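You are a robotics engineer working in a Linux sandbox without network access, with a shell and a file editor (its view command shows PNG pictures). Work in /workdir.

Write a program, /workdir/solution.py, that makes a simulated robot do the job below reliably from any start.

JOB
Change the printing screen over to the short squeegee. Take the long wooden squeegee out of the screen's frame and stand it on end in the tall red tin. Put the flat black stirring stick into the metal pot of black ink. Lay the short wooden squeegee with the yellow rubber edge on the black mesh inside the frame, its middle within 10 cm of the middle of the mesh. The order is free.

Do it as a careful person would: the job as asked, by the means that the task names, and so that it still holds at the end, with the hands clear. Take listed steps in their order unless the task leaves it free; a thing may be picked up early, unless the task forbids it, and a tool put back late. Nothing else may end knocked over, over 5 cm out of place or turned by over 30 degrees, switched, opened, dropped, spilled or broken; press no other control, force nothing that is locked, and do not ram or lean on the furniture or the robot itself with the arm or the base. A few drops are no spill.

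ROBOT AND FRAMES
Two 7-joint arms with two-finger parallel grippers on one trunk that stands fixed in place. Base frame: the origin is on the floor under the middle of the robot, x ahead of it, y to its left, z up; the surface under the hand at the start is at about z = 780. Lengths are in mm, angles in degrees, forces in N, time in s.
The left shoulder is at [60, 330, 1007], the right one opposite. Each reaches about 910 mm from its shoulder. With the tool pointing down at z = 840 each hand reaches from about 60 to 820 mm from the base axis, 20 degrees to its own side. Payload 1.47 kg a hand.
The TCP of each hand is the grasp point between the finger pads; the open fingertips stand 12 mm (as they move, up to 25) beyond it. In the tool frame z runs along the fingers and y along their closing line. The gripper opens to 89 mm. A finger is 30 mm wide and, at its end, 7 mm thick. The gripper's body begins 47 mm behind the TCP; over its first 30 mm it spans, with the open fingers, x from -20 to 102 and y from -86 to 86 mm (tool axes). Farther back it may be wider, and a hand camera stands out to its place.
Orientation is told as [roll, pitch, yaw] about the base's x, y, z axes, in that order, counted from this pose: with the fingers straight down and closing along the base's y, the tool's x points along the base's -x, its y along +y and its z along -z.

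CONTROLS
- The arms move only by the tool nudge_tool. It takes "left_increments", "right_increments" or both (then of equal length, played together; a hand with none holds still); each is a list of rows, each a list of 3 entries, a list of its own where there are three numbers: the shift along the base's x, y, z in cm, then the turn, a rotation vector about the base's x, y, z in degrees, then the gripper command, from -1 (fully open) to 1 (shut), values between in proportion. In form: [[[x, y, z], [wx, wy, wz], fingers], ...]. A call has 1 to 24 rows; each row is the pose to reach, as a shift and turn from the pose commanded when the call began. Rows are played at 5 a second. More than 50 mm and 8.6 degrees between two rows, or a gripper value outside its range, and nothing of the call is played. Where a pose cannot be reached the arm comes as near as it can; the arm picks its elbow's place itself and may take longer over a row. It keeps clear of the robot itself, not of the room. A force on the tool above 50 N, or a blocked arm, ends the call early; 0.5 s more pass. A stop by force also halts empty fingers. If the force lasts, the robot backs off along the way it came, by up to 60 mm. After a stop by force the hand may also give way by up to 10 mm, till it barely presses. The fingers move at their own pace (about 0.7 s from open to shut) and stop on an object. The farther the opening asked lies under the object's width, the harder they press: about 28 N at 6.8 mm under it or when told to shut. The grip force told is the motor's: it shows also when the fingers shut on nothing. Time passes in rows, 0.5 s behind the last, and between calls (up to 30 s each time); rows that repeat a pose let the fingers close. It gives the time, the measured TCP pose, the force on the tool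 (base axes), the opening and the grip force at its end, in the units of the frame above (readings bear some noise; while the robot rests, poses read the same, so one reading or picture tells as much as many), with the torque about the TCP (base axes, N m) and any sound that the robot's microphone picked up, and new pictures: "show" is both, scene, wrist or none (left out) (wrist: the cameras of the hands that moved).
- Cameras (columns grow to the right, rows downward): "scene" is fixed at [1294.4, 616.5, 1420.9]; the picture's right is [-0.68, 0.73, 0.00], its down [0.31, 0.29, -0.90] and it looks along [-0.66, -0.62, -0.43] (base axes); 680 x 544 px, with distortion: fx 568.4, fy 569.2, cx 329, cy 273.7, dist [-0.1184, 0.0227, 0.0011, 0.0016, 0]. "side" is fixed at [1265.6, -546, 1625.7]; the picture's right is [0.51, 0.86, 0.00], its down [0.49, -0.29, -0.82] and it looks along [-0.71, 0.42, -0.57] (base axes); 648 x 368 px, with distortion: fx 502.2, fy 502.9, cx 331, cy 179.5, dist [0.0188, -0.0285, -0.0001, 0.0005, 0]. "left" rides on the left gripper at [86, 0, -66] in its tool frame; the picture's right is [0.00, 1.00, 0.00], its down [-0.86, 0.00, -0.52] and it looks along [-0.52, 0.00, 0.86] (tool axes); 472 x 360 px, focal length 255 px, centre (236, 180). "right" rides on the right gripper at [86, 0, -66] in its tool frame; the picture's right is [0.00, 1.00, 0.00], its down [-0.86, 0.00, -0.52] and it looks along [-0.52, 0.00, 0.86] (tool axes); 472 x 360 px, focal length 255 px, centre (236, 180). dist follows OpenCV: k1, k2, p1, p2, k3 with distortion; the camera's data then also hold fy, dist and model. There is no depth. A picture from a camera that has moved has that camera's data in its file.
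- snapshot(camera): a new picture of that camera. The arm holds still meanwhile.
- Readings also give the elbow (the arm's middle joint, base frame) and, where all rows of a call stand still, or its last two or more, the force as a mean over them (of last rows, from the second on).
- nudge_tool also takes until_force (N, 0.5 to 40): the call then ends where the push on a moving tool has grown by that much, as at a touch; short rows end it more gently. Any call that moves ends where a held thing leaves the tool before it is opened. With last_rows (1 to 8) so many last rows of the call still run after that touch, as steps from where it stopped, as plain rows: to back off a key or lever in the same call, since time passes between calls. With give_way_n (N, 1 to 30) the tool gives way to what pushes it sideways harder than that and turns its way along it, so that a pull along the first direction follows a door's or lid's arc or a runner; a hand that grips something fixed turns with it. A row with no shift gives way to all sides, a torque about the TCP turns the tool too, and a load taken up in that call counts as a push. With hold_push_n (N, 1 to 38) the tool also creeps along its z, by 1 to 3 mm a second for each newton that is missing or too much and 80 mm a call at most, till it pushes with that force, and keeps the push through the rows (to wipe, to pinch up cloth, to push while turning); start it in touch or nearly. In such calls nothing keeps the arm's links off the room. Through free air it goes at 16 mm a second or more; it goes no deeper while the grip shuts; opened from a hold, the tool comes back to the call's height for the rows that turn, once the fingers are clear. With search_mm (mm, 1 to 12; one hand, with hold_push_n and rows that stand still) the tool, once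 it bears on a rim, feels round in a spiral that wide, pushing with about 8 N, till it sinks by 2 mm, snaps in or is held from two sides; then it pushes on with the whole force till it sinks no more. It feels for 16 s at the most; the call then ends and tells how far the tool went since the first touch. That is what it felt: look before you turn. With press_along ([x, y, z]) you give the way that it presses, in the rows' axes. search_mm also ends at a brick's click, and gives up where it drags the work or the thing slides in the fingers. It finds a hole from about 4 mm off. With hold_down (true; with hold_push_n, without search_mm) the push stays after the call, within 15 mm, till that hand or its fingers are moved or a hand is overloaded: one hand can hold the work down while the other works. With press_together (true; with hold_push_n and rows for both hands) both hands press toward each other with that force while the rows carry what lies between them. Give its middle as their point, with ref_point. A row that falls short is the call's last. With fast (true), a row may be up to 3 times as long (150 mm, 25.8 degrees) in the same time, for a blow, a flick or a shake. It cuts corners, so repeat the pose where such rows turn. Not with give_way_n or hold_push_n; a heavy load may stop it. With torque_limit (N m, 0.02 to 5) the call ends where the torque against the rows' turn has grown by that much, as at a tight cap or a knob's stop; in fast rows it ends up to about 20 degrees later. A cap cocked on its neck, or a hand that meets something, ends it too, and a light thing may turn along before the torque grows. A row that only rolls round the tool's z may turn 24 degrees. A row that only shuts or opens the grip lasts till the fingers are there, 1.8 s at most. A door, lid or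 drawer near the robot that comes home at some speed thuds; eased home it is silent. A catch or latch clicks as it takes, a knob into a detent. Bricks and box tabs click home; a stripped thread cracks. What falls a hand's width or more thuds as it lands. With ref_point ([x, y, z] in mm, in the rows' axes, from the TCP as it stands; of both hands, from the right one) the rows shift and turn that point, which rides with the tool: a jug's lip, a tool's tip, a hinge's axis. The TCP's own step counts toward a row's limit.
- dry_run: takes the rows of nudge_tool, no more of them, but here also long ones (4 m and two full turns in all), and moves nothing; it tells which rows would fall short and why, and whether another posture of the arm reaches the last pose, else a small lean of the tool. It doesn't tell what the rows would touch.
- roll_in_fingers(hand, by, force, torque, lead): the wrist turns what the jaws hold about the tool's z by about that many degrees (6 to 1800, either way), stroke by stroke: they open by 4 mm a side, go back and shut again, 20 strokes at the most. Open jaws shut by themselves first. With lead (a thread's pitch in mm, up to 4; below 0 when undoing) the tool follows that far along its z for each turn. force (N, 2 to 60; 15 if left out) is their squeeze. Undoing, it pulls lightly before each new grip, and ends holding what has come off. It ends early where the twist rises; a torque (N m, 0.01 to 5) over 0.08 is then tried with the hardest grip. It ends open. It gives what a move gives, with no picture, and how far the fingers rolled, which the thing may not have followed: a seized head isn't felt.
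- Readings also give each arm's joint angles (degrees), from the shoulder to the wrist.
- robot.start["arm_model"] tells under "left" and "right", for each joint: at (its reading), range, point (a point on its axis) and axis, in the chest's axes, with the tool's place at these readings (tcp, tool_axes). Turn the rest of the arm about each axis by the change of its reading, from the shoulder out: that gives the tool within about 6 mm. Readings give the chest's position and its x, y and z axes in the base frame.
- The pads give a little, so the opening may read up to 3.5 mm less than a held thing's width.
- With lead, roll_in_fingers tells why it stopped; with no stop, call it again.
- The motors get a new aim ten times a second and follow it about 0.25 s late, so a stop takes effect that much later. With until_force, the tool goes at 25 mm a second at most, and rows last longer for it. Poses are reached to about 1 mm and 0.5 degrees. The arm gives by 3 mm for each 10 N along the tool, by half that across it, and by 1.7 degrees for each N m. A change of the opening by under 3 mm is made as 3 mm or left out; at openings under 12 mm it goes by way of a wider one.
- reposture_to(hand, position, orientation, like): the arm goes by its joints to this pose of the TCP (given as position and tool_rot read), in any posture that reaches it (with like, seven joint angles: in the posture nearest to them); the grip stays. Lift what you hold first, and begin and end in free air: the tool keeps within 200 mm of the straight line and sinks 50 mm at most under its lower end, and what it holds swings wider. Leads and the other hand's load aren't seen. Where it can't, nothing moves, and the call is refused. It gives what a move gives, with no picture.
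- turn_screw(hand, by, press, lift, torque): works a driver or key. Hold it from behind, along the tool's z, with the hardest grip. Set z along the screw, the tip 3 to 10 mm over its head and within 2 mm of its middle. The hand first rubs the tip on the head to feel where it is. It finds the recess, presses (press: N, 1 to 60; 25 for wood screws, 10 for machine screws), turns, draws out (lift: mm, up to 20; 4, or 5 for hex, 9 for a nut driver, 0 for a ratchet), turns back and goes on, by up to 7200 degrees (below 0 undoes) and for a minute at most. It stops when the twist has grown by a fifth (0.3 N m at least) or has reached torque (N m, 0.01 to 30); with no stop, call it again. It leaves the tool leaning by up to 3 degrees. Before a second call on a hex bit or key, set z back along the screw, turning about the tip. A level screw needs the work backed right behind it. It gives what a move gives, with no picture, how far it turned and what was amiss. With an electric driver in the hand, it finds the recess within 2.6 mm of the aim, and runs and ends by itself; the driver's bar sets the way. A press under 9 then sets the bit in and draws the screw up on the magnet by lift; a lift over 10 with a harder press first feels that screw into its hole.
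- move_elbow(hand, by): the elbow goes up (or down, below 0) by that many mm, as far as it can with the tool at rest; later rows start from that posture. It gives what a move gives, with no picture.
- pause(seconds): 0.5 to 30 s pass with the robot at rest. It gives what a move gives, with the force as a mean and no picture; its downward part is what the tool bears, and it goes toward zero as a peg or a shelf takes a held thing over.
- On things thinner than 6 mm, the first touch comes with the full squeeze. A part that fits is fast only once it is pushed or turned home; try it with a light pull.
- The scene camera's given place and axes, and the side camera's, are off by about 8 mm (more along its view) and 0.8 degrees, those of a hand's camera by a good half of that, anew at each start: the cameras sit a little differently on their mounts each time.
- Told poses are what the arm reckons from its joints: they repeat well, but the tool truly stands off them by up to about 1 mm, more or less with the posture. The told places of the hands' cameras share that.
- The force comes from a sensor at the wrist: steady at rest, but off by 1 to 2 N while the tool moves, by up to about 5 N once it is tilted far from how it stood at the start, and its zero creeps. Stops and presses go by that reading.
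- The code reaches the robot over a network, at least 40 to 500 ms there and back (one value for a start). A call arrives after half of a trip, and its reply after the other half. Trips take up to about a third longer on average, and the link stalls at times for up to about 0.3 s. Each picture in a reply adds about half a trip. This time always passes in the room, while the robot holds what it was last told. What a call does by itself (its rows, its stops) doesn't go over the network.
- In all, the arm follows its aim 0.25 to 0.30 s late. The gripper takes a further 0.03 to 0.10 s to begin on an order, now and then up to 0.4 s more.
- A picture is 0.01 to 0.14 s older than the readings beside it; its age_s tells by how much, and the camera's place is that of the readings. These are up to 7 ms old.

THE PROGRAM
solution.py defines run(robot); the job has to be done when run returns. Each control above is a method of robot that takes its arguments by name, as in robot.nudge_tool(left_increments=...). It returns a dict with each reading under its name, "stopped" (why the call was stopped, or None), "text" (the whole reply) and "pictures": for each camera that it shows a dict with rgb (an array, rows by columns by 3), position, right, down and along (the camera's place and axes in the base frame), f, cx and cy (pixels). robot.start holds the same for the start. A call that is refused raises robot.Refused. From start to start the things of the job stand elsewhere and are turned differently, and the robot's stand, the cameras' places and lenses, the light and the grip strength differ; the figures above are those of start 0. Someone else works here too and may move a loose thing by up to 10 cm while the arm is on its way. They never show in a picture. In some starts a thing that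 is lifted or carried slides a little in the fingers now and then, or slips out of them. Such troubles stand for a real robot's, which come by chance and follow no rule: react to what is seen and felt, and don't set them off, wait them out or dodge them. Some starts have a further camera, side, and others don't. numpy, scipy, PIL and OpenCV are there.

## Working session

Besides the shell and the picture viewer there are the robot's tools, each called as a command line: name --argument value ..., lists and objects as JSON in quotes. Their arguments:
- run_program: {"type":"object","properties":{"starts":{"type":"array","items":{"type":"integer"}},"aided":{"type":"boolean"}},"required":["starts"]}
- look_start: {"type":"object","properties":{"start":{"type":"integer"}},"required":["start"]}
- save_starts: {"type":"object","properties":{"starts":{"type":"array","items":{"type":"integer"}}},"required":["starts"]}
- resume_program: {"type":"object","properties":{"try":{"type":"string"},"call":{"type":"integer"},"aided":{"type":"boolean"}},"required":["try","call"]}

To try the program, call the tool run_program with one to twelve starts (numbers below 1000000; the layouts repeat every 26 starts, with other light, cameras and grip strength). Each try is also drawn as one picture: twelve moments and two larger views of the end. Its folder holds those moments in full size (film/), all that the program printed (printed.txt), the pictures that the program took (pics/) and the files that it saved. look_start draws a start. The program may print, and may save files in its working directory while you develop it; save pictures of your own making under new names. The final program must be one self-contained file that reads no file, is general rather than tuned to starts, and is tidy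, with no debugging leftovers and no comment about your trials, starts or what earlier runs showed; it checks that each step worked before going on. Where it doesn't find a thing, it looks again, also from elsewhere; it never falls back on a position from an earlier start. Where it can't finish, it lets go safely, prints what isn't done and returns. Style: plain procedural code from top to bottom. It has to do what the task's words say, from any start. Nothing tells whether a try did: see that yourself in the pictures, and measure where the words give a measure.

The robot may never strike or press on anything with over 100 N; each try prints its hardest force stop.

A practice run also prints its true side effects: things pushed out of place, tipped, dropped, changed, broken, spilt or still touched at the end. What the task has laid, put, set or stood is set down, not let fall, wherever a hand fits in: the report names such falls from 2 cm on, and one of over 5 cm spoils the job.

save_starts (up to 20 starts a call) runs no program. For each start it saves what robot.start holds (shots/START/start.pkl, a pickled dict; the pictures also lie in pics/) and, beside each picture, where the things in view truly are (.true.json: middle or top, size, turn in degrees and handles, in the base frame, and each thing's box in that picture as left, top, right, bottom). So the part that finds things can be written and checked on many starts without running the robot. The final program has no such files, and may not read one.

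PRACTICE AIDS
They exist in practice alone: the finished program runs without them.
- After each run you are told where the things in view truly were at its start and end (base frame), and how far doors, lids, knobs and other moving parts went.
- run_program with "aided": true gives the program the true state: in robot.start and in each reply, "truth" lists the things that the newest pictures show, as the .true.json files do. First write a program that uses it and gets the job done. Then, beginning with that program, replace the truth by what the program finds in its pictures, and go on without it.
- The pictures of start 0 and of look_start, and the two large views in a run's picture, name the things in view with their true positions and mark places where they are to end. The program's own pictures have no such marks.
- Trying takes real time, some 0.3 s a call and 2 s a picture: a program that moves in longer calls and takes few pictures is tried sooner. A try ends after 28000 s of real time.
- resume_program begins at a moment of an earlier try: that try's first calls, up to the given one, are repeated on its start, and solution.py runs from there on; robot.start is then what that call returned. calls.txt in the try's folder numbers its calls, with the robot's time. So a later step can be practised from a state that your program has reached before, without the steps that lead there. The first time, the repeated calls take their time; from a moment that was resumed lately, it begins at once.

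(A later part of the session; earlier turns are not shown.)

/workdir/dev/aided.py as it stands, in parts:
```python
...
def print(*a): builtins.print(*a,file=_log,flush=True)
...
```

```bash
cd /workdir && cat parts/20_arm.py
```

```text
# ---------------------------------------------------------------- arm model

def read_arm_models(start):
    axes, origin = np.array(start["chest axes"], float).T, np.array(start["chest position"], float)
    for hand in HANDS:
        model = start["arm_model"][hand]
        joint_axes = np.array(model["axis"]) @ axes.T
        arms[hand] = {
            "at": np.array(model["at"]),
            "low": np.array(model["range"])[:, 0],
            "high": np.array(model["range"])[:, 1],
            "points": np.array(model["point"]) @ axes.T + origin,
            "axes": joint_axes / np.linalg.norm(joint_axes, axis=1, keepdims=True),
            "tcp": axes @ model["tcp"] + origin,
            "tool": Rotation.from_matrix(axes @ np.array(model["tool_axes"]).T).as_matrix(),
            "opening": WIDE_OPEN,
            "load": np.zeros((0, 4)),
            "aim": measured_pose(hand),
            "mount": np.zeros(6),
        }


def forward(hand, q):
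    """For rows of joint angles: the joints' and the TCP's places, the tool's axes, the joints' axes."""
    arm, q = arms[hand], np.atleast_2d(q)
    rot, shift = np.tile(np.eye(3), (len(q), 1, 1)), np.zeros((len(q), 3))
    points, axes = np.zeros((len(q), 8, 3)), np.zeros((len(q), 7, 3))
    for j in range(7):
        points[:, j], axes[:, j] = rot @ arm["points"][j] + shift, rot @ arm["axes"][j]
        a = np.radians(q[:, j] - arm["at"][j])[:, None, None]
        k = np.cross(np.eye(3), arm["axes"][j])
        rot = rot @ (np.eye(3) + np.sin(a) * k + (1 - np.cos(a)) * (k @ k))
        shift = points[:, j] - rot @ arm["points"][j]
    points[:, 7] = rot @ arm["tcp"] + shift
    return points, rot @ arm["tool"], axes


def inverse(hand, position, axes, q, rounds):
    """Joint angles for rows of poses, from these seeds on, with the elbow kept up."""
    arm, q = arms[hand], np.array(q, float)
    for k in range(rounds):
        points, tool, joint_axes = forward(hand, q)
        error = np.hstack([(position - points[:, 7]) / 300,
                           Rotation.from_matrix(axes @ tool.transpose(0, 2, 1)).as_rotvec()])
        jac_t = np.concatenate([np.cross(joint_axes, points[:, 7:] - points[:, :7]) / 300, joint_axes], 2)
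        jac = jac_t.transpose(0, 2, 1)
        pull = np.maximum(arm["low"] + 15 - q, 0) - np.maximum(q - arm["high"] + 15, 0)
        pull[:, 2] -= 0.6 * q[:, 2]
        pull = np.radians(pull)[..., None] * (0.5 if k < rounds - 5 else 0.0)
        step = jac_t @ np.linalg.solve(jac @ jac_t + 1e-3 * np.eye(6), error[..., None] - jac @ pull) + pull
        step = np.degrees(step[..., 0])
        step /= np.maximum(1, abs(step).max(1, keepdims=True) / 20)
        q = np.clip(q + step, arm["low"] + 3, arm["high"] - 3)
    return q, np.linalg.norm(error, axis=1) < 0.004


def hand_spheres(opening):
    """The gripper as spheres (x, y, z, radius) in the tool frame; the first 24 are the fingers' ends."""
    tip, half = tip_reach(opening), opening / 2
    spheres = [(x, s * (half + 4.5), tip - back, 5.5)
               for s in (-1, 1) for x in (-10, 0, 10) for back in (5, 15, 25, 35)]
    spheres += [(0, s * (half + out), tip - back, 12) for s in (-1, 1) for out, back in ((9, 49), (18, 63), (27, 77))]
    spheres += [(x, y, -61, 14) for x in (-12, 12) for y in (-36, -12, 12, 36)]
    spheres += [(0, y, z, 34) for y in (-18, 18) for z in (-88, -120)]
    spheres += [(-42, 0, -100, 25), (88, 0, -72, 23), (58, 0, -102, 12), (0, 0, -160, 48), (0, 0, -205, 44),
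                (0, 0, -247, 46)]
    return np.array(spheres, float)


def arm_spheres(hand, q, opening, load):
    """Centres and radii of the upper arm (3), the forearm (6), the hand and its load, for rows of joint angles."""
    points, tool, axes = forward(hand, q)
    shoulder, upper, elbow, wrist, tcp = (points[:, j] for j in (1, 2, 3, 5, 7))
    forearm = axes[:, 4] * np.sign(np.sum(axes[:, 4] * (wrist - elbow), 1, keepdims=True))
    links = [(shoulder + upper) / 2, upper, elbow] + [wrist - forearm * s for s in (330, 265, 200, 135, 70, 0)]
    own = np.vstack([hand_spheres(opening), load])
    centres = np.concatenate([np.stack(links, 1), tcp[:, None] + own[:, :3] @ tool.transpose(0, 2, 1)], 1)
    return centres, np.concatenate([[75, 75, 75, 62, 55, 55, 58, 68, 68], own[:, 3]])


def block_distance(points, blocks):
    """Distance from points to the nearest upright block (x, y, heading, half length, half width, rounding, top)."""
    nearest = np.full(points.shape[:-1], 1e3)
    for x, y, angle, half_u, half_v, rounding, top in blocks:
        u = heading(angle)
        dx, dy = points[..., 0] - x, points[..., 1] - y
        a, b = abs(dx * u[0] + dy * u[1]) - half_u + rounding, abs(dy * u[0] - dx * u[1]) - half_v + rounding
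        side = np.hypot(np.maximum(a, 0), np.maximum(b, 0)) + np.minimum(np.maximum(a, b), 0) - rounding
        over = points[..., 2] - top
        gap = np.hypot(np.maximum(side, 0), np.maximum(over, 0)) + np.minimum(np.maximum(side, over), 0)
        nearest = np.minimum(nearest, gap)
    return nearest


def obstacles(but=()):
    """What is known to stand on the table, as upright blocks."""
    z, blocks = table["z"], []
    if "frame" not in world:
        return [(700, 0, 0, 500, 1200, 0, z + CLUTTER_HEIGHT)]
    for name, (x, y, angle) in world.items():
        if name in but:
            continue
        if name == "frame":
            for a, out, half in ((0, FRAME_LENGTH, FRAME_WIDTH), (90, FRAME_WIDTH, FRAME_LENGTH)):
                for side in (-1, 1):
                    bar = place_of(name) + side * heading(angle + a) * (out - FRAME_BAR) / 2
                    blocks.append((bar[0], bar[1], angle + a, FRAME_BAR / 2, half / 2, 0, z + FRAME_HEIGHT))
        elif name == "tin":
            blocks.append((x, y, angle, TIN_SIDE / 2 + 4, TIN_SIDE / 2 + 4, TIN_CORNER, z + TIN_HEIGHT + 4))
        elif name == "pot":
            blocks.append((x, y, 0, POT_RADIUS + 3, POT_RADIUS + 3, POT_RADIUS + 3, z + POT_HEIGHT + 3))
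        elif name == "long in tin":
            blocks.append((x, y, 0, 70, 70, 70, z + LENGTH["long"] + 15))
        elif name == "stick in pot":
            blocks.append((x, y, 0, 110, 110, 110, z + LENGTH["stick"] + 10))
        else:
            top = floor_under((x, y)) + THICKNESS[name] + 2
            blocks.append((x, y, angle, LENGTH[name] / 2, WIDTH[name] / 2 + 3, 0, top))
    return blocks


def clutter():
    """The table beside and behind the frame, where tall things may stand."""
    if "frame" not in world:
        return []
    angle, top = world["frame"][2], table["z"] + CLUTTER_HEIGHT
    middle, u, v = place_of("frame"), heading(angle), heading(angle + 90)
    beside = [middle + 230 * u + side * (FRAME_WIDTH / 2 + 590) * v for side in (-1, 1)]
    behind = middle + (FRAME_LENGTH / 2 + 470) * u
    return [(p[0], p[1], angle, 500, 500, 0, top) for p in beside + [behind]]


def clearance(hand, q, opening, load, but=()):
    """For rows of joint angles: the least gap to anything known, and the least gap to the clutter."""
    other = HANDS[hand == "left"]
    centres, radii = arm_spheres(hand, q, opening, load)
    trunk = [(*arms[h]["points"][0][:2], 0, 75, 75, 75, arms[h]["points"][0][2] + 70) for h in HANDS]
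    mast = [(-90, 0, 0, 60, 60, 60, 2000)]
    gap = block_distance(centres, obstacles(but) + mast)
    gap[:, 3:] = np.minimum(gap[:, 3:], block_distance(centres[:, 3:], trunk))
    rigid = np.ones(len(radii), bool)
    rigid[9:33] = False
    rigid[len(radii) - len(load):] = False
    gap[:, rigid] = np.minimum(gap[:, rigid], centres[:, rigid, 2] - table["z"] - MESH_HEIGHT)
    for j in range(2):
        gap[:, 8:] = np.minimum(gap[:, 8:], np.linalg.norm(centres[:, 8:] - centres[:, j:j + 1], axis=2) - radii[j])
    far_centres, far_radii = arm_spheres(other, joint_angles(other), arms[other]["opening"], arms[other]["load"])
    for centre, radius in zip(far_centres[0], far_radii):
        if radius > 20:
            gap = np.minimum(gap, np.linalg.norm(centres - centre, axis=2) - radius - 25)
    return (gap - radii).min(1), (block_distance(centres, clutter()) - radii).min(1)


def strain(q):
    """How near rows of joint angles are to a limit or to a posture that the arm follows badly."""
    low = np.array([-135, -85, -35, 35, -110, 22, -135])
    high = np.array([135, 85, 35, 163, 110, 150, 135])
    return (np.maximum(low - q, 0) + np.maximum(q - high, 0)).sum(-1) + 0.03 * abs(q[..., 4]) + 0.03 * abs(q[..., 6])


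def rate_routes(hand, routes, opening, load=np.zeros((0, 4)), but=()):
    """For routes (lists of equally many poses): the joint angles along each, and a cost (inf if it can't be done)."""
    positions = np.array([[p for p, _ in route] for route in routes])
    axes = np.array([[a for _, a in route] for route in routes])
    arm, count, steps = arms[hand], len(routes), len(routes[0])
    reach = positions[:, 0] - 200 * axes[:, 0, :, 2] - arm["points"][0]
    seeds = np.tile([0.0, 0, 0, 100, 0, 80, 0], (2, count, 1))
    seeds[:, :, 0] = np.degrees(np.arctan2(reach[:, 1], reach[:, 0])) * np.sign(arm["axes"][0][2])
    seeds[:, :, 6] = [[-80], [80]]
    q, cost, path = seeds.reshape(-1, 7), np.zeros(2 * count), []
    for k in range(steps):
        q, reached = inverse(hand, np.tile(positions[:, k], (2, 1)), np.tile(axes[:, k], (2, 1, 1)), q, 20 if k else 45)
        gap, gap_to_clutter = clearance(hand, q, opening, load, but)
        here = strain(q) + 2 * np.maximum(15 - gap, 0) + 0.3 * np.maximum(-gap_to_clutter, 0)
        if k:
            here += np.maximum(abs(q - path[-1]).max(1) - 45, 0)
        cost = np.maximum(cost, np.where(reached & (gap > 0), here, np.inf))
        path.append(q)
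    path, cost = np.stack(path, 1).reshape(2, count, steps, 7), cost.reshape(2, count)
    return path[cost.argmin(0), np.arange(count)], cost.min(0)


# ---------------------------------------------------------------- moving

def note(reply):
    now.update({key: value for key, value in reply.items() if key.startswith(HANDS)})
    return reply


def measured_pose(hand):
    axes = Rotation.from_euler("xyz", now[hand + "_tool_rot"], degrees=True).as_matrix() @ FINGERS_DOWN
    return np.array(now[hand + "_position"], float), axes


def joint_angles(hand):
    return np.array(now[hand + "_joint angles"], float)


def nudge(robot, hand, poses, **options):
    """Play these poses as rows; tells whether the call was stopped."""
    arm = arms[hand]
    position, axes = arm["aim"]
    fingers = float(np.clip(1 - 2 * arm["opening"] / WIDE_OPEN, -1, 1)) if len(arm["load"]) == 0 else 1.0
    rows = [[((p - position) / 10).tolist(), Rotation.from_matrix(a @ axes.T).as_rotvec(degrees=True).tolist(), fingers]
            for p, a in poses]
    reply = note(robot.nudge_tool(**{hand + "_increments": rows}, **options))
    missed = np.linalg.norm(measured_pose(hand)[0] - poses[-1][0]) > 6
    arm["aim"] = measured_pose(hand) if reply["stopped"] or missed else poses[-1]
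    return bool(reply["stopped"] or missed)


def glide(robot, hand, poses, step=25.0, **options):
    """Go along straight lines through these poses; tells whether something stopped the hand."""
    rows, (position, axes) = [], arms[hand]["aim"]
    for goal, goal_axes in poses:
        spin = Rotation.from_matrix(goal_axes @ axes.T).as_rotvec()
        count = int(max(np.linalg.norm(goal - position) / step, np.degrees(np.linalg.norm(spin)) / 4)) + 1
        rows += [(position + (goal - position) * t, Rotation.from_rotvec(spin * t).as_matrix() @ axes)
                 for t in np.arange(1, count + 1) / count]
        position, axes = goal, goal_axes
    return any(nudge(robot, hand, rows[k:k + 24], **options) for k in range(0, len(rows), 24))


def shift(robot, hand, by, step=25.0, **options):
    position, axes = arms[hand]["aim"]
    return glide(robot, hand, [(position + by, axes)], step, **options)


def set_fingers(robot, hand, opening):
    arms[hand]["opening"], arms[hand]["load"] = opening, np.zeros((0, 4))
    nudge(robot, hand, [arms[hand]["aim"]] * 4)


def joint_path(hand, goal):
    """Postures to go through by straight joint moves, so that the arm keeps clear."""
    arm, start = arms[hand], joint_angles(hand)
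    spread = np.random.default_rng(0).normal(size=(150, 7)) * [25, 25, 8, 25, 25, 30, 30]
    vias = (start + goal) / 2 + np.vstack([np.zeros(7), spread * np.linspace(0.3, 1.5, 150)[:, None]])
    vias = np.clip(vias, arm["low"] + 10, arm["high"] - 10)
    t = np.linspace(0, 1, 11)[:, None]
    for tried in (vias[:1], vias):
        paths = np.concatenate([start + t * (tried[:, None] - start), tried[:, None] + t * (goal - tried[:, None])], 1)
        gap, gap_to_clutter = (g.reshape(len(tried), -1) for g in
                               clearance(hand, paths.reshape(-1, 7), arm["opening"], arm["load"]))
        height = forward(hand, paths.reshape(-1, 7))[0][:, 7, 2].reshape(len(tried), -1)
        wanted = [np.minimum(g[0, [0, -1]].min(), most) for g, most in ((gap, 35), (gap_to_clutter, 15), (height, 1e4))]
        lack = (np.maximum(wanted[0] - gap.min(1), 0) + 0.4 * np.maximum(wanted[1] - gap_to_clutter.min(1), 0)
                + 0.2 * np.maximum(wanted[2] - 15 - height.min(1), 0))
        best = np.argmin(lack + 0.05 * np.linalg.norm(tried - vias[0], axis=1))
        if lack[best] < 3:
            break
    if gap[best].min() < min(wanted[0] - 3, 0):
        raise Setback("no clear way for the %s arm" % hand)
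    return [goal] if best == 0 else [vias[best], goal]


def travel(robot, hand, goal):
    """Bring the arm into this posture through free air."""
    if abs(goal - joint_angles(hand)).max() < 1:
        return
    for corner in joint_path(hand, goal):
        start = joint_angles(hand)
        hops = int((abs(corner - start) / [45, 35, 45, 45, 60, 50, 90]).max()) + 1
        for k in range(1, hops + 1):
            q = start + (corner - start) * k / hops
            points, tool, _ = forward(hand, q)
            angles = Rotation.from_matrix(tool[0] @ FINGERS_DOWN).as_euler("xyz", degrees=True)
            try:
                reply = note(robot.reposture_to(hand=hand, position=points[0, 7].tolist(),
                                                orientation=angles.tolist(), like=q.tolist()))
            except robot.Refused:
                raise Setback("the %s arm refused a move" % hand)
            if reply["stopped"]:
                arms[hand]["aim"] = measured_pose(hand)
                raise Setback("the %s arm was stopped on its way" % hand)
            arms[hand]["aim"] = points[0, 7], tool[0]


def go_to_best(robot, hand, poses, extra_cost=0.0, but=()):
    """Travel to the easiest of these poses."""
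    path, cost = rate_routes(hand, [[pose] for pose in poses], arms[hand]["opening"], arms[hand]["load"], but)
    cost = cost + extra_cost + 0.03 * abs(path[:, 0] - joint_angles(hand)).sum(1)
    if not np.isfinite(cost.min()):
        raise Setback("the %s hand can't get there" % hand)
    travel(robot, hand, path[cost.argmin(), 0])


def park(robot, hand):
    """Put the hand high up at its own side."""
    side = np.sign(arms[hand]["points"][0][1])
    goal = (np.array([220.0, side * 620, table["z"] + 480]), tool_axes(side * 60, 10))
    go_to_best(robot, hand, [goal])
```

```bash
cd /workdir && cat parts/60_jobs.py; cat dev/aided.py dev/aided_run.py dev/ortho.py dev/mont.py
```

```text
# ---------------------------------------------------------------- taking and putting down

def grasp_pose(name, flip, along, lean):
    """The fingertips just off the floor, across the thing, `along` from its middle toward the camera's side."""
    angle = world[name][2] + 180 * flip
    axes = tool_axes(angle, lean)
    tips = place_of(name) + along * heading(angle)
    tips[2] = floor_under(tips) + 1.5 + 15 * abs(np.sin(np.radians(lean)))
    return tips - tip_reach(WIDTH[name]) * axes[:, 2], axes


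def raised(pose, by):
    return pose[0] + by * UP, pose[1]


def hold_at(name, pose):
    """How the thing would lie in a hand at this pose: its middle's x and z, and its angle from z toward x."""
    position, axes = pose
    middle = place_of(name)
    middle[2] = floor_under(middle) + min(THICKNESS[name] / 2, 10)
    x, _, z = (middle - position) @ axes
    return np.array([x, z, np.degrees(np.arccos(axes[2, 0]))])


def held_line(hold):
    """Middle and direction of a held thing in the tool frame."""
    a = np.radians(hold[2])
    return np.array([hold[0], 0, hold[1]]), np.array([np.sin(a), 0, np.cos(a)])


def load_spheres(name, hold):
    middle, direction = held_line(hold)
    radius = THICKNESS[name] / 2 + 4
    return np.array([[*(middle + s * direction + [0, y, 0]), radius]
                     for s in np.linspace(-1, 1, 9) * (LENGTH[name] / 2 - radius / 2)
                     for y in np.array([-1, 0, 1]) * (WIDTH[name] / 2 - radius / 2)])


def pose_for_end(name, hold, end, angle, slant):
    """Tool pose that has the held thing's far end at this point, pointing down and by `slant` toward the heading."""
    middle, direction = held_line(hold)
    axes = tool_axes(angle, slant - hold[2])
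    return end - axes @ (middle + direction * LENGTH[name] / 2), axes


def opening_for(name):
    return min(WIDE_OPEN, WIDTH[name] + 15)


def choose_grasp(name, options, route_after):
    """The easiest of these grasps (hand, flip, along, lean, cost), and the posture above it."""
    best = (np.inf, None, None)
    for hand in sorted({option[0] for option in options}):
        own = [option for option in options if option[0] == hand]
        poses = [grasp_pose(name, *option[1:4]) for option in own]
        routes = [[raised(pose, h) for h in (150, 80, 30, 0)] + route_after(pose, option)
                  for pose, option in zip(poses, own)]
        path, cost = rate_routes(hand, routes, opening_for(name), but=[name])
        cost += [option[4] for option in own]
        if cost.min() < best[0]:
            best = (cost.min(), own[cost.argmin()], path[cost.argmin(), 0])
    if best[1] is None:
        raise Setback("no way to grasp the %s" % TITLE[name])
    return best[1], best[2]


def take(robot, name, options, route_after=lambda pose, option: []):
    """Grip the thing where it lies; gives the hand, how the thing lies in it, and the grasp."""
    option, above = choose_grasp(name, options, route_after)
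    hand = option[0]
    park(robot, HANDS[hand == "left"])
    set_fingers(robot, hand, opening_for(name))
    travel(robot, hand, above)
    for height in (150, 40):
        glide(robot, hand, [raised(grasp_pose(name, *option[1:4]), height)])
        if check_place(robot, hand, name) > 12:
            raise Setback("the %s has been moved" % TITLE[name])
    pose = grasp_pose(name, *option[1:4])
    closing = (tip_reach(WIDTH[name]) - tip_reach(opening_for(name))) * -pose[1][2, 2]
    glide(robot, hand, [raised(pose, 30)])
    touched = glide(robot, hand, [raised(pose, -closing - 7)], step=4, until_force=3)
    above_floor = measured_pose(hand)[0][2] - (pose[0][2] - 1.5 - closing)
    if not touched or above_floor > 3.5:
        raise Setback("the fingers did not come down beside the %s" % TITLE[name])
    pose = raised(pose, above_floor)
    glide(robot, hand, [pose])
    hold = hold_at(name, raised(pose, -above_floor))
    arms[hand]["opening"], arms[hand]["load"] = WIDTH[name], load_spheres(name, hold)
    nudge(robot, hand, [pose] * 4)
    check_grip(hand, name)
    del world[name]
    return hand, hold, option


def check_grip(hand, name):
    if abs(now[hand + "_grip_width"] - WIDTH[name]) > (9 if name == "stick" else 4):
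        raise Setback("the %s is not in the hand" % TITLE[name])


def carry(robot, hand, name, poses, step=25.0):
    stopped = glide(robot, hand, poses, step)
    check_grip(hand, name)
    if stopped:
        raise Setback("the hand with the %s was stopped" % TITLE[name])


def swing_route(pose, option):
    """The grip goes up round the long squeegee's far end, so that it turns in the jaws and comes to hang."""
    radius = LENGTH["long"] / 2 - option[2]
    toward = np.cross(UP, pose[1][:, 1])
    arc = [(pose[0] + radius * (0.8 * (1 - np.cos(a)) * toward + np.sin(a) * UP), pose[1])
           for a in np.radians([15, 30, 45, 60])]
    return arc + [(arc[-1][0] + 45 * UP - 40 * toward, pose[1])]


def stand_long_squeegee(robot):
    options = [("right", flip, 33 - LENGTH["long"] / 2 + 15 * np.cos(np.radians(lean)), lean, abs(lean - 42) / 3)
               for flip in (0, 1) for lean in (30, 36, 42)]
    hand, hold, option = take(robot, "long", options, swing_route)
    carry(robot, hand, "long", swing_route(arms[hand]["aim"], option), step=12)
    corner = np.array([-15, 0, tip_reach(WIDTH["long"])])
    middle = corner + turn([0, 1, 0], -60) @ (held_line(hold)[0] - corner)
    hold = check_hold(robot, hand, "long", np.array([middle[0], middle[2], hold[2] - 60]))
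    ends = lambda h: [pose_for_end("long", hold, place_of("tin", h), world["tin"][2] + 45 + 90 * k, 0) for k in range(4)]
    routes = list(zip(*[ends(h) for h in (TIN_HEIGHT + 35, 110, 5)]))
    path, cost = rate_routes(hand, routes, WIDTH["long"], arms[hand]["load"], but=["tin"])
    k = np.argmin(cost + 0.03 * abs(path[:, 0] - joint_angles(hand)).sum(1))
    print(cost, path[k].round())
    carry(robot, hand, "long", [raised(arms[hand]["aim"], 0)])
    travel(robot, hand, path[k, 0])
    check_grip(hand, "long")
    for _ in range(2):
        hold = check_hold(robot, hand, "long", hold)
        check_place(robot, hand, "tin")
        carry(robot, hand, "long", [ends(TIN_HEIGHT + 25)[k]])
    stopped = glide(robot, hand, [ends(-15)[k]], step=5, until_force=3)
    check_grip(hand, "long")
    set_fingers(robot, hand, WIDE_OPEN)
    world["long in tin"] = world["tin"].copy()
    position, axes = arms[hand]["aim"]
    glide(robot, hand, [(position - 75 * axes[:, 2], axes)], step=12)
    shift(robot, hand, 60 * UP)


def lay_short_squeegee(robot):
    options = [(hand, flip, along, lean, abs(along) / 3 + abs(lean - 30) / 3)
               for hand in HANDS for flip in (0, 1) for along in (-20, 0, 20) for lean in (0, 15, 30, 40)]
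    hand, hold, option = take(robot, "short", options)
    carry(robot, hand, "short", [raised(arms[hand]["aim"], 110)])
    hold = check_hold(robot, hand, "short", hold)
    middle = place_of("frame", MESH_HEIGHT + 10)
    inward = (arms[hand]["points"][0] - middle) * [1, 1, 0]
    inward /= np.linalg.norm(inward)
    choices = [(off, angle) for off in (0, 20, 40, 60) for angle in range(0, 360, 15)]
    lying = [pose_for_end("short", hold, middle + off * inward + heading(angle) * LENGTH["short"] / 2, angle, 90)
             for off, angle in choices]
    path, cost = rate_routes(hand, [[raised(pose, h) for h in (120, 60, 5)] for pose in lying], WIDTH["short"],
                             arms[hand]["load"])
    k = np.argmin(cost + [off / 3 for off, _ in choices] + 0.03 * abs(path[:, 0] - joint_angles(hand)).sum(1))
    print(choices[k], cost[k], path[k].round())
    travel(robot, hand, path[k, 0])
    check_grip(hand, "short")
    carry(robot, hand, "short", [raised(lying[k], 30)])
    glide(robot, hand, [raised(lying[k], -10)], step=4, until_force=4)
    check_grip(hand, "short")
    set_fingers(robot, hand, WIDE_OPEN)
    shift(robot, hand, 30 * UP, step=8)
    shift(robot, hand, 100 * UP)


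def pot_route(hold, angle):
    """Into the pot nearly upright, then leaning from the far wall to the near rim."""
    middle, u = place_of("pot"), heading(angle)
    steps = [(5, POT_HEIGHT + 25, 15), (5, POT_HEIGHT - 20, 15), (20, 20, 22), (33, 6, 38)]
    return [pose_for_end("stick", hold, middle + out * u + height * UP, angle, slant) for out, height, slant in steps]


def put_stick_in_pot(robot):
    options = [(hand, flip, along, lean, 40 * flip + abs(along + 60) / 3 + abs(lean - 40) / 3)
               for hand in HANDS for flip in (0, 1) for along in (-75, -60, -45) for lean in (0, 10, 20, 30, 40)]
    hand, hold, option = take(robot, "stick", options)
    carry(robot, hand, "stick", [raised(arms[hand]["aim"], 130)])
    hold = check_hold(robot, hand, "stick", hold)
    angles = np.arange(0, 360, 15)
    path, cost = rate_routes(hand, [pot_route(hold, angle) for angle in angles], WIDTH["stick"] + 20)
    k = np.argmin(cost + 0.03 * abs(path[:, 0] - joint_angles(hand)).sum(1))
    print(angles[k], cost[k], path[k].round())
    travel(robot, hand, path[k, 0])
    check_grip(hand, "stick")
    hold = check_hold(robot, hand, "stick", hold)
    check_place(robot, hand, "pot")
    route = pot_route(hold, angles[k])
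    carry(robot, hand, "stick", route[:1])
    glide(robot, hand, route[1:] + [raised(route[-1], -10)], step=4, until_force=2)
    check_grip(hand, "stick")
    set_fingers(robot, hand, WIDTH["stick"] + 25)
    position, axes = arms[hand]["aim"]
    glide(robot, hand, [(position - 60 * axes[:, 2], axes)], step=12)
    shift(robot, hand, 60 * UP)
    world["stick in pot"] = world["pot"].copy()

import builtins, pickle
np.set_printoptions(suppress=True,precision=1,linewidth=200)
_log=open('log.txt','w')
def print(*a): builtins.print(*a,file=_log,flush=True)
TITLE={"long":"long squeegee","short":"short squeegee","stick":"black ink stirrer","tin":"red tool tin","pot":"black ink pot","frame":"screen mesh"}
T={}; LAST={}; SHOTS=[]
class Spy:
    def __init__(s,r): s.r=r; s.Refused=r.Refused; s.start=r.start; s.n=0; s.take(r.start)
    def take(s,rep):
        for t in rep.get('truth',[]): T[t['name']]=t
    def __getattr__(s,k):
        def f(**kw):
            s.n+=1
            try: rep=getattr(s.r,k)(**kw)
            except s.Refused as e: print(s.n,k,'REFUSED',e); raise
            s.take(rep)
            h=kw.get('hand') or ('left' if 'left_increments' in kw else 'right' if 'right_increments' in kw else None)
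            if k=='snapshot':
                c=kw['camera']; SHOTS.append(dict(n=s.n,cam=c,pic=rep['pictures'][c],now=dict(now),T={n:T[v] for n,v in TITLE.items() if v in T})); print(s.n,'snap',c)
            if h and h+'_position' in rep:
                p=np.array(rep[h+'_position']); R=Rotation.from_euler('xyz',rep[h+'_tool_rot'],degrees=True).as_matrix()@FINGERS_DOWN
                msg=''
                for n,v in TITLE.items():
                    if v not in T or n=='frame': continue
                    c=np.array(T[v]['centre']); loc=(c-p)@R
                    if n in LAST and np.linalg.norm(c-LAST[n][0])>2.5:
                        msg+=f" |{n} {c} y{T[v]['yaw']} t{T[v]['tilt']} {T[v]['foot_top_z']}"+(f" inhand {loc}"+(' SHIFT' if np.linalg.norm(loc-LAST[n][1])>3 else '') if len(arms[h]['load']) else ' MOVED')
                    LAST[n]=(c,loc)
                extra={a:b for a,b in rep.items() if not a.startswith(HANDS) and a not in('t','stopped','text','truth','pictures','chest position','chest axes')}
                extra.update({a:b for a,b in rep.items() if a.startswith(('left ','right '))})
                if extra: msg+=' EXTRA '+str(extra)[:300]
                print(s.n,rep.get('t'),k[:5],h[0],p,np.array(rep[h+'_tool_rot']),'q',np.array(rep[h+'_joint angles']).round().astype(int),'Fz',rep[h+'_wrist_force'][2],'w',rep[h+'_grip_width'],('STOP '+rep['stopped'].replace('the force on the tool changed by as much as was asked','touch').split('; the commanded')[0][11:]) if rep['stopped'] else '',msg)
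            return rep
        return f
def true_pose(n):
    t=T[TITLE[n]]
    if n=='frame': return np.array([t['top'][0]+4,t['top'][1],-1.5])
    return np.array([*t['centre'][:2],t['yaw']])
def check_place(robot,hand,name):
    robot.snapshot(camera=hand)
    old=world[name]; world[name]=true_pose(name)
    return np.linalg.norm(old[:2]-world[name][:2])
def check_hold(robot,hand,name,hold):
    robot.snapshot(camera=hand)
    p,R=measured_pose(hand); loc=(np.array(T[TITLE[name]]['centre'])-p)@R
    new=np.array([loc[0],loc[2],hold[2]])
    if name=='long': new[2]=np.degrees(np.arctan2(loc[0]+8,loc[2]-8))
    print('hold',hold,new); arms[hand]['load']=load_spheres(name,new)
    return new
def run(robot):
    robot=Spy(robot)
    note(robot.start); read_arm_models(robot.start)
    for n in TITLE: world[n]=true_pose(n)
    park(robot,'left'); park(robot,'right')
    for job,n in ((stand_long_squeegee,'long'),(lay_short_squeegee,'short'),(put_stick_in_pot,'stick')):
        for k in range(3):
            try:
                print('JOB',n); job(robot); break
            except Setback as e:
                print('SETBACK',e); builtins.print('setback',e)
                for h in HANDS:
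                    if measured_pose(h)[0][2]<950: shift(robot,h,100*UP)
                    set_fingers(robot,h,89)
                robot.pause(seconds=2); robot.snapshot(camera='scene')
                for m in (n,'tin','pot'): world[m]=true_pose(m)
                print(T[TITLE[n]])
    park(robot,'left'); park(robot,'right')
    pickle.dump(SHOTS,open('shots.pkl','wb'))
import numpy as np, cv2
def proj(pic,P):
    d=P-pic['position']; z=d@pic['along']
    return np.stack([pic['cx']+pic['f']*(d@pic['right'])/z, pic['cy']+pic['f']*(d@pic['down'])/z],-1)
def plane_view(pic,o,a,b,na,nb,res,grid=20,labels=True):
    A,B=np.meshgrid(np.arange(na)*res,np.arange(nb)*res)
    P=np.array(o,float)+A[...,None]*np.array(a,float)+B[...,None]*np.array(b,float)
    uv=proj(pic,P).astype(np.float32)
    im=cv2.remap(pic['rgb'][...,::-1].copy(),uv[...,0],uv[...,1],cv2.INTER_CUBIC)
    if grid:
        o=np.array(o,float); ov=im.copy()
        for ax,n,v in((0,na,np.array(a,float)),(1,nb,np.array(b,float))):
            c0=o@abs(v); sg=v.sum()
            for k in range(int(np.floor((c0-n*res)/grid)),int((c0+n*res)/grid)+1):
                t=int(round((k*grid-c0)*sg/res))
                if 0<=t<n:
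                    cv2.line(ov,(t,0) if ax==0 else (0,t),(t,nb) if ax==0 else (na,t),(0,255,255),1)
                    if k%2==0: cv2.putText(im,str(k*grid),(t+1,nb-5) if ax==0 else (2,t-1),0,0.35,(0,255,0),1); cv2.putText(ov,str(k*grid),(t+1,nb-5) if ax==0 else (2,t-1),0,0.35,(0,255,0),1)
        im=cv2.addWeighted(im,0.75,ov,0.25,0)
    return im
import cv2, numpy as np, sys
def mont(files, cols, out, scale=1.0, labels=None):
    ims=[cv2.imread(f) if isinstance(f,str) else f for f in files]
    h=max(i.shape[0] for i in ims); w=max(i.shape[1] for i in ims)
    rows=(len(ims)+cols-1)//cols
    M=np.zeros((rows*h,cols*w,3),np.uint8)
    for k,i in enumerate(ims):
        i=i.copy()
        lab=labels[k] if labels else (files[k][-32:] if isinstance(files[k],str) else str(k))
        cv2.putText(i,lab,(4,14),0,0.45,(0,255,255),1,cv2.LINE_AA)
        M[k//cols*h:k//cols*h+i.shape[0],k%cols*w:k%cols*w+i.shape[1]]=i
    if scale!=1: M=cv2.resize(M,None,fx=scale,fy=scale,interpolation=cv2.INTER_AREA if scale<1 else cv2.INTER_CUBIC)
    cv2.imwrite(out,M)
if __name__=='__main__':
    mont(sys.argv[4:],int(sys.argv[2]),sys.argv[1],float(sys.argv[3]))
```

View /workdir/start0/pics/000_scene.png

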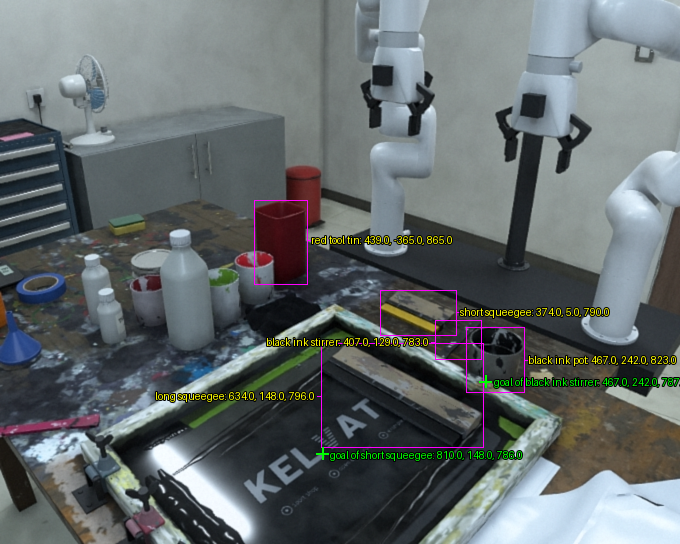

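```bash
cd /workdir && ls runs shots | head -80 | tr '\n' ' '; ls shots/0 shots/0/pics; python3 -c "
import json
d=json.load(open('shots/0/pics/000_scene.true.json'))
print(type(d)); 
for t in (d if isinstance(d,list) else d.get('things',d)): print(t)
" | cut -c1-300; python3 dev/mont.py pics/a.png 4 1 shots/{0,1,2,3}/pics/000_left.png shots/{0,1,2,3}/pics/000_right.png
```

```text
runs: 003_start4 004_start4 005_start4 006_start4 006_start5 006_start8 006_start9 007_start8 008_start4 009_start0 009_start1 009_start10 009_start2 009_start3 009_start5 009_start6 009_start7  shots: 0 1 10 11 12 13 14 15 16 17 18 19 2 20 21 22 23 24 25 26 27 28 29 3 30 31 32 33 34 35 36 37 38 39 4 5 6 7 8 9 shots/0:
pics
start.pkl

shots/0/pics:
000_left.json
000_left.png
000_left.true.json
000_right.json
000_right.png
000_right.true.json
000_scene.json
000_scene.png
000_scene.true.json
000_side.json
000_side.png
000_side.true.json
<class 'dict'>
{'name': 'long squeegee', 'centre': [634.0, 148.0, 796.0], 'size': [295.0, 24.0, 82.0], 'yaw': -90.0, 'tilt': 84, 'foot_top_z': [780.0, 813.0], 'box': [321, 343, 483, 447]}
{'name': 'red tool tin', 'centre': [439.0, -365.0, 865.0], 'size': [102.0, 102.0, 170.0], 'yaw': -91.0, 'tilt': 0, 'foot_top_z': [780.0, 950.0], 'box': [254, 200, 307, 284]}
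{'name': 'black ink stirrer', 'centre': [407.0, 129.0, 783.0], 'size': [200.0, 29.0, 7.0], 'yaw': 6.0, 'tilt': 0, 'foot_top_z': [780.0, 787.0], 'box': [435, 320, 481, 359]}
{'name': 'black ink pot', 'centre': [467.0, 242.0, 823.0], 'size': [95.0, 93.0, 85.0], 'yaw': 32.0, 'tilt': 0, 'foot_top_z': [780.0, 865.0], 'box': [466, 327, 524, 392]}
{'name': 'short squeegee', 'centre': [374.0, 5.0, 790.0], 'size': [150.0, 24.0, 82.0], 'yaw': -90.0, 'tilt': 84, 'foot_top_z': [774.0, 806.0], 'box': [380, 290, 456, 335]}
{'name': 'screen mesh', 'top': [810.0, 148.0, 786.0], 'size': [400.0, 480.0], 'yaw': -90.0}
```

View /workdir/pics/a.png

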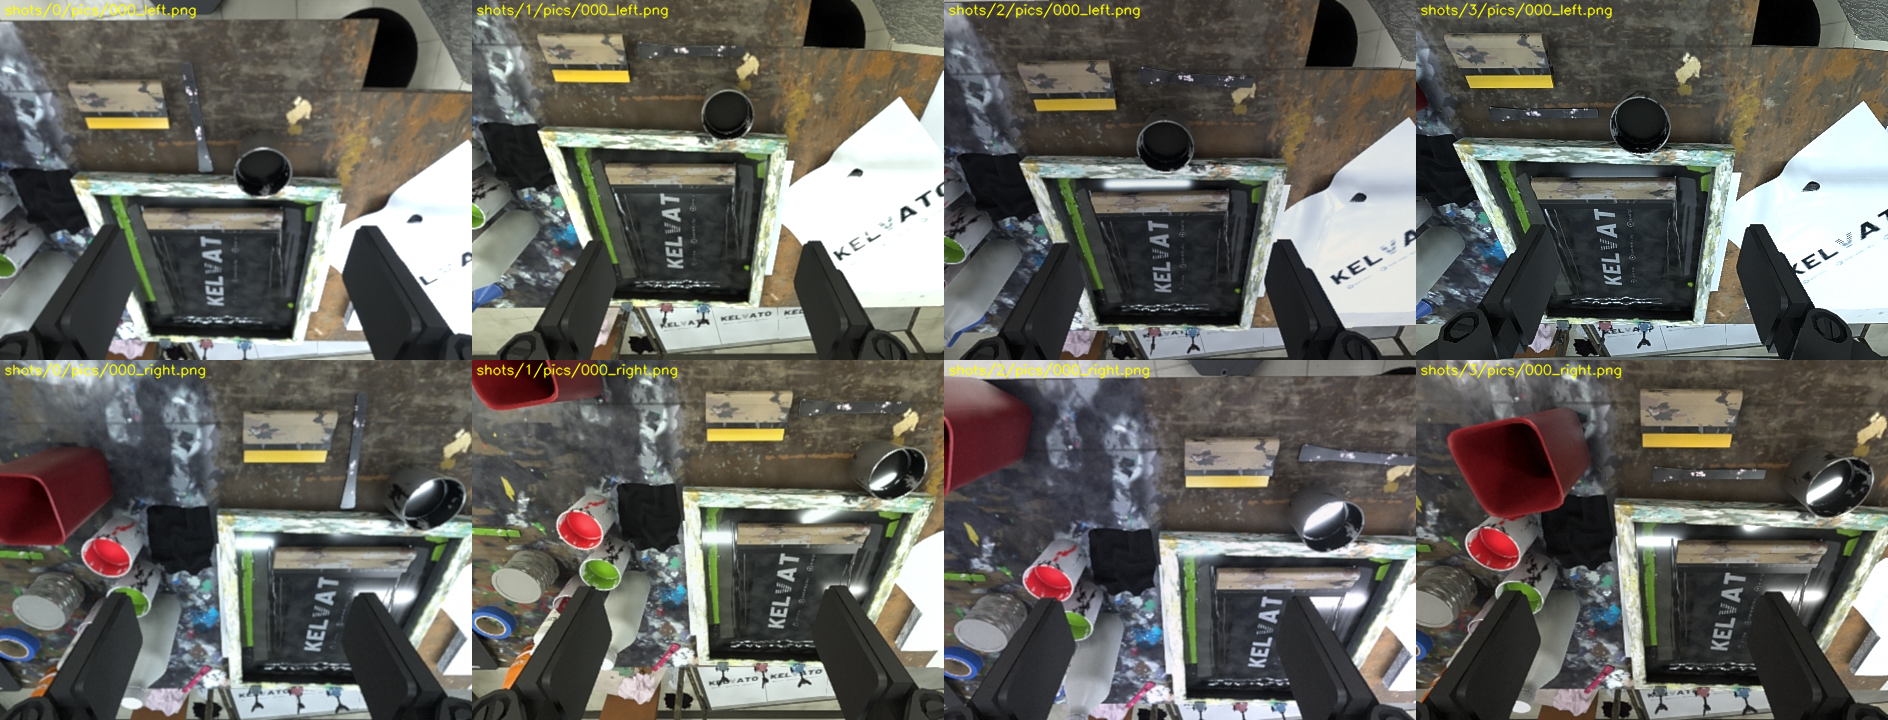

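```bash
cd /workdir && python3 - <<'E'
import json,glob,numpy as np
for s in range(26):
    T={}
    for f in glob.glob(f'shots/{s}/pics/*.true.json'):
        d=json.load(open(f))
        for t in d.get('things',d) : T[t['name']]=t
    g=lambda n:(T[n].get('centre') or T[n]['top'])[:2]+[T[n]['yaw']] if n in T else None
    print(s,*[ (np.array(g(n),int).tolist() if g(n) else None) for n in ('screen mesh','short squeegee','black ink stirrer','black ink pot','red tool tin')])
E
python3 -c "
import pickle
s=pickle.load(open('/workdir/shots/0/start.pkl','rb')); print(s.keys()); print({k:(v if k!='rgb' else v.shape) for k,v in s['pictures']['left'].items()}); print({k:(v if k!='rgb' else v.shape) for k,v in s['pictures']['scene'].items()})"
```

```text
0 [810, 148, -90] [374, 5, -90] [407, 129, 6] [467, 242, 32] [439, -365, -91]
1 [760, 48, -90] [324, -95, -90] [310, 100, -90] [411, 167, 89] [246, -400, 7]
2 [810, 48, -90] [374, -95, -90] [366, 123, -95] [460, 68, 94] [308, -467, 151]
3 [760, 48, -90] [324, -95, -90] [412, -51, -89] [410, 129, -54] [362, -310, -169]
4 [810, 48, -90] [374, -95, -90] [380, 135, -9] [430, 289, -105] [335, -418, -140]
5 [810, 48, -90] [374, -95, -90] [309, 232, -69] [460, 152, 43] [419, -443, 151]
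6 [760, 98, -90] [324, -45, -90] [232, 71, -85] [378, 323, -47] [366, -408, 12]
7 [760, -2, -90] [324, -145, -90] [349, 131, -171] [375, 223, -91] [253, -436, 125]
8 [810, 48, -90] [374, -95, -90] [483, -52, 81] [460, 163, 124] [354, -381, -100]
9 [810, 48, -90] [374, -95, -90] [268, 195, -85] [457, 310, 66] [363, -402, -25]
10 [860, -2, -90] [424, -145, -90] [320, 17, -92] [520, 258, 151] [473, -436, -141]
11 [810, -2, -90] [374, -145, -90] [423, 81, 68] [459, 253, 100] [300, -477, -13]
12 [810, -2, -90] [374, -145, -90] [470, -159, 76] [473, 141, -60] [408, -426, -25]
13 [810, 48, -90] [374, -95, -90] [333, 80, 36] [460, 304, 81] [373, -459, -36]
14 [810, 48, -90] [374, -95, -90] [298, 158, -101] [460, 238, 163] [375, -502, -126]
15 [810, 48, -90] [374, -95, -90] [485, -23, -87] [364, 245, 85] [381, -435, -15]
16 [810, 48, -90] [374, -95, -90] [340, 198, -83] [455, 157, -45] [316, -299, 80]
17 [810, 48, -90] [374, -95, -90] [331, 165, 101] [457, 155, 137] [406, -454, 60]
18 [810, 48, -90] [374, -95, -90] [332, 112, -94] [429, 74, 119] [313, -329, 3]
19 [810, 148, -90] [374, 5, -90] [312, 254, 112] [469, 260, -36] [398, -422, -96]
20 [810, -2, -90] [374, -145, -90] [353, 89, 80] [475, 173, -117] [413, -519, -66]
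21 [810, 48, -90] [374, -95, -90] [295, 177, -65] [412, 159, -180] [358, -469, -106]
22 [860, -2, -90] [424, -145, -90] [526, -48, -107] [369, 197, -112] [455, -418, -171]
23 [810, -2, -90] [374, -145, -90] [357, 103, 160] [449, 231, 157] [411, -297, 96]
24 [810, -2, -90] [374, -145, -90] [375, 59, -167] [410, 246, 140] [301, -507, -142]
25 [760, 98, -90] [324, -45, -90] [363, 201, 174] [413, 341, -144] [382, -466, 113]
dict_keys(['stopped', 'text', 't', 'left_position', 'left_tool_rot', 'left_wrist_force', 'left_moment', 'left_grip_width', 'left_grasp_force', 'left_joint angles', 'left_elbow', 'right_position', 'right_tool_rot', 'right_wrist_force', 'right_moment', 'right_grip_width', 'right_grasp_force', 'right_joint angles', 'right_elbow', 'chest position', 'chest axes', 'pictures', 'arm_model'])
{'position': array([ 248.6,  201.6, 1230.3]), 'right': array([2.3e-03, 1.0e+00, 5.0e-04]), 'down': array([ 0.8567, -0.0023,  0.5158]), 'along': array([ 5.158e-01, -8.000e-04, -8.567e-01]), 'f': 254.6, 'cx': 236.0, 'cy': 180.0, 'age_s': 0.026, 'rgb': (360, 472, 3)}
{'position': array([1294.4,  616.5, 1420.9]), 'right': array([-0.6842,  0.7293,  0.    ]), 'down': array([ 0.3144,  0.2949, -0.9023]), 'along': array([-0.6581, -0.6173, -0.431 ]), 'f': 568.4, 'cx': 329.0, 'cy': 273.7, 'fy': 569.2, 'dist': array([-0.1184,  0.0227,  0.0011,  0.0016,  0.    ]), 'model': 'radial', 'age_s': 0.078, 'rgb': (544, 680, 3)}
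```

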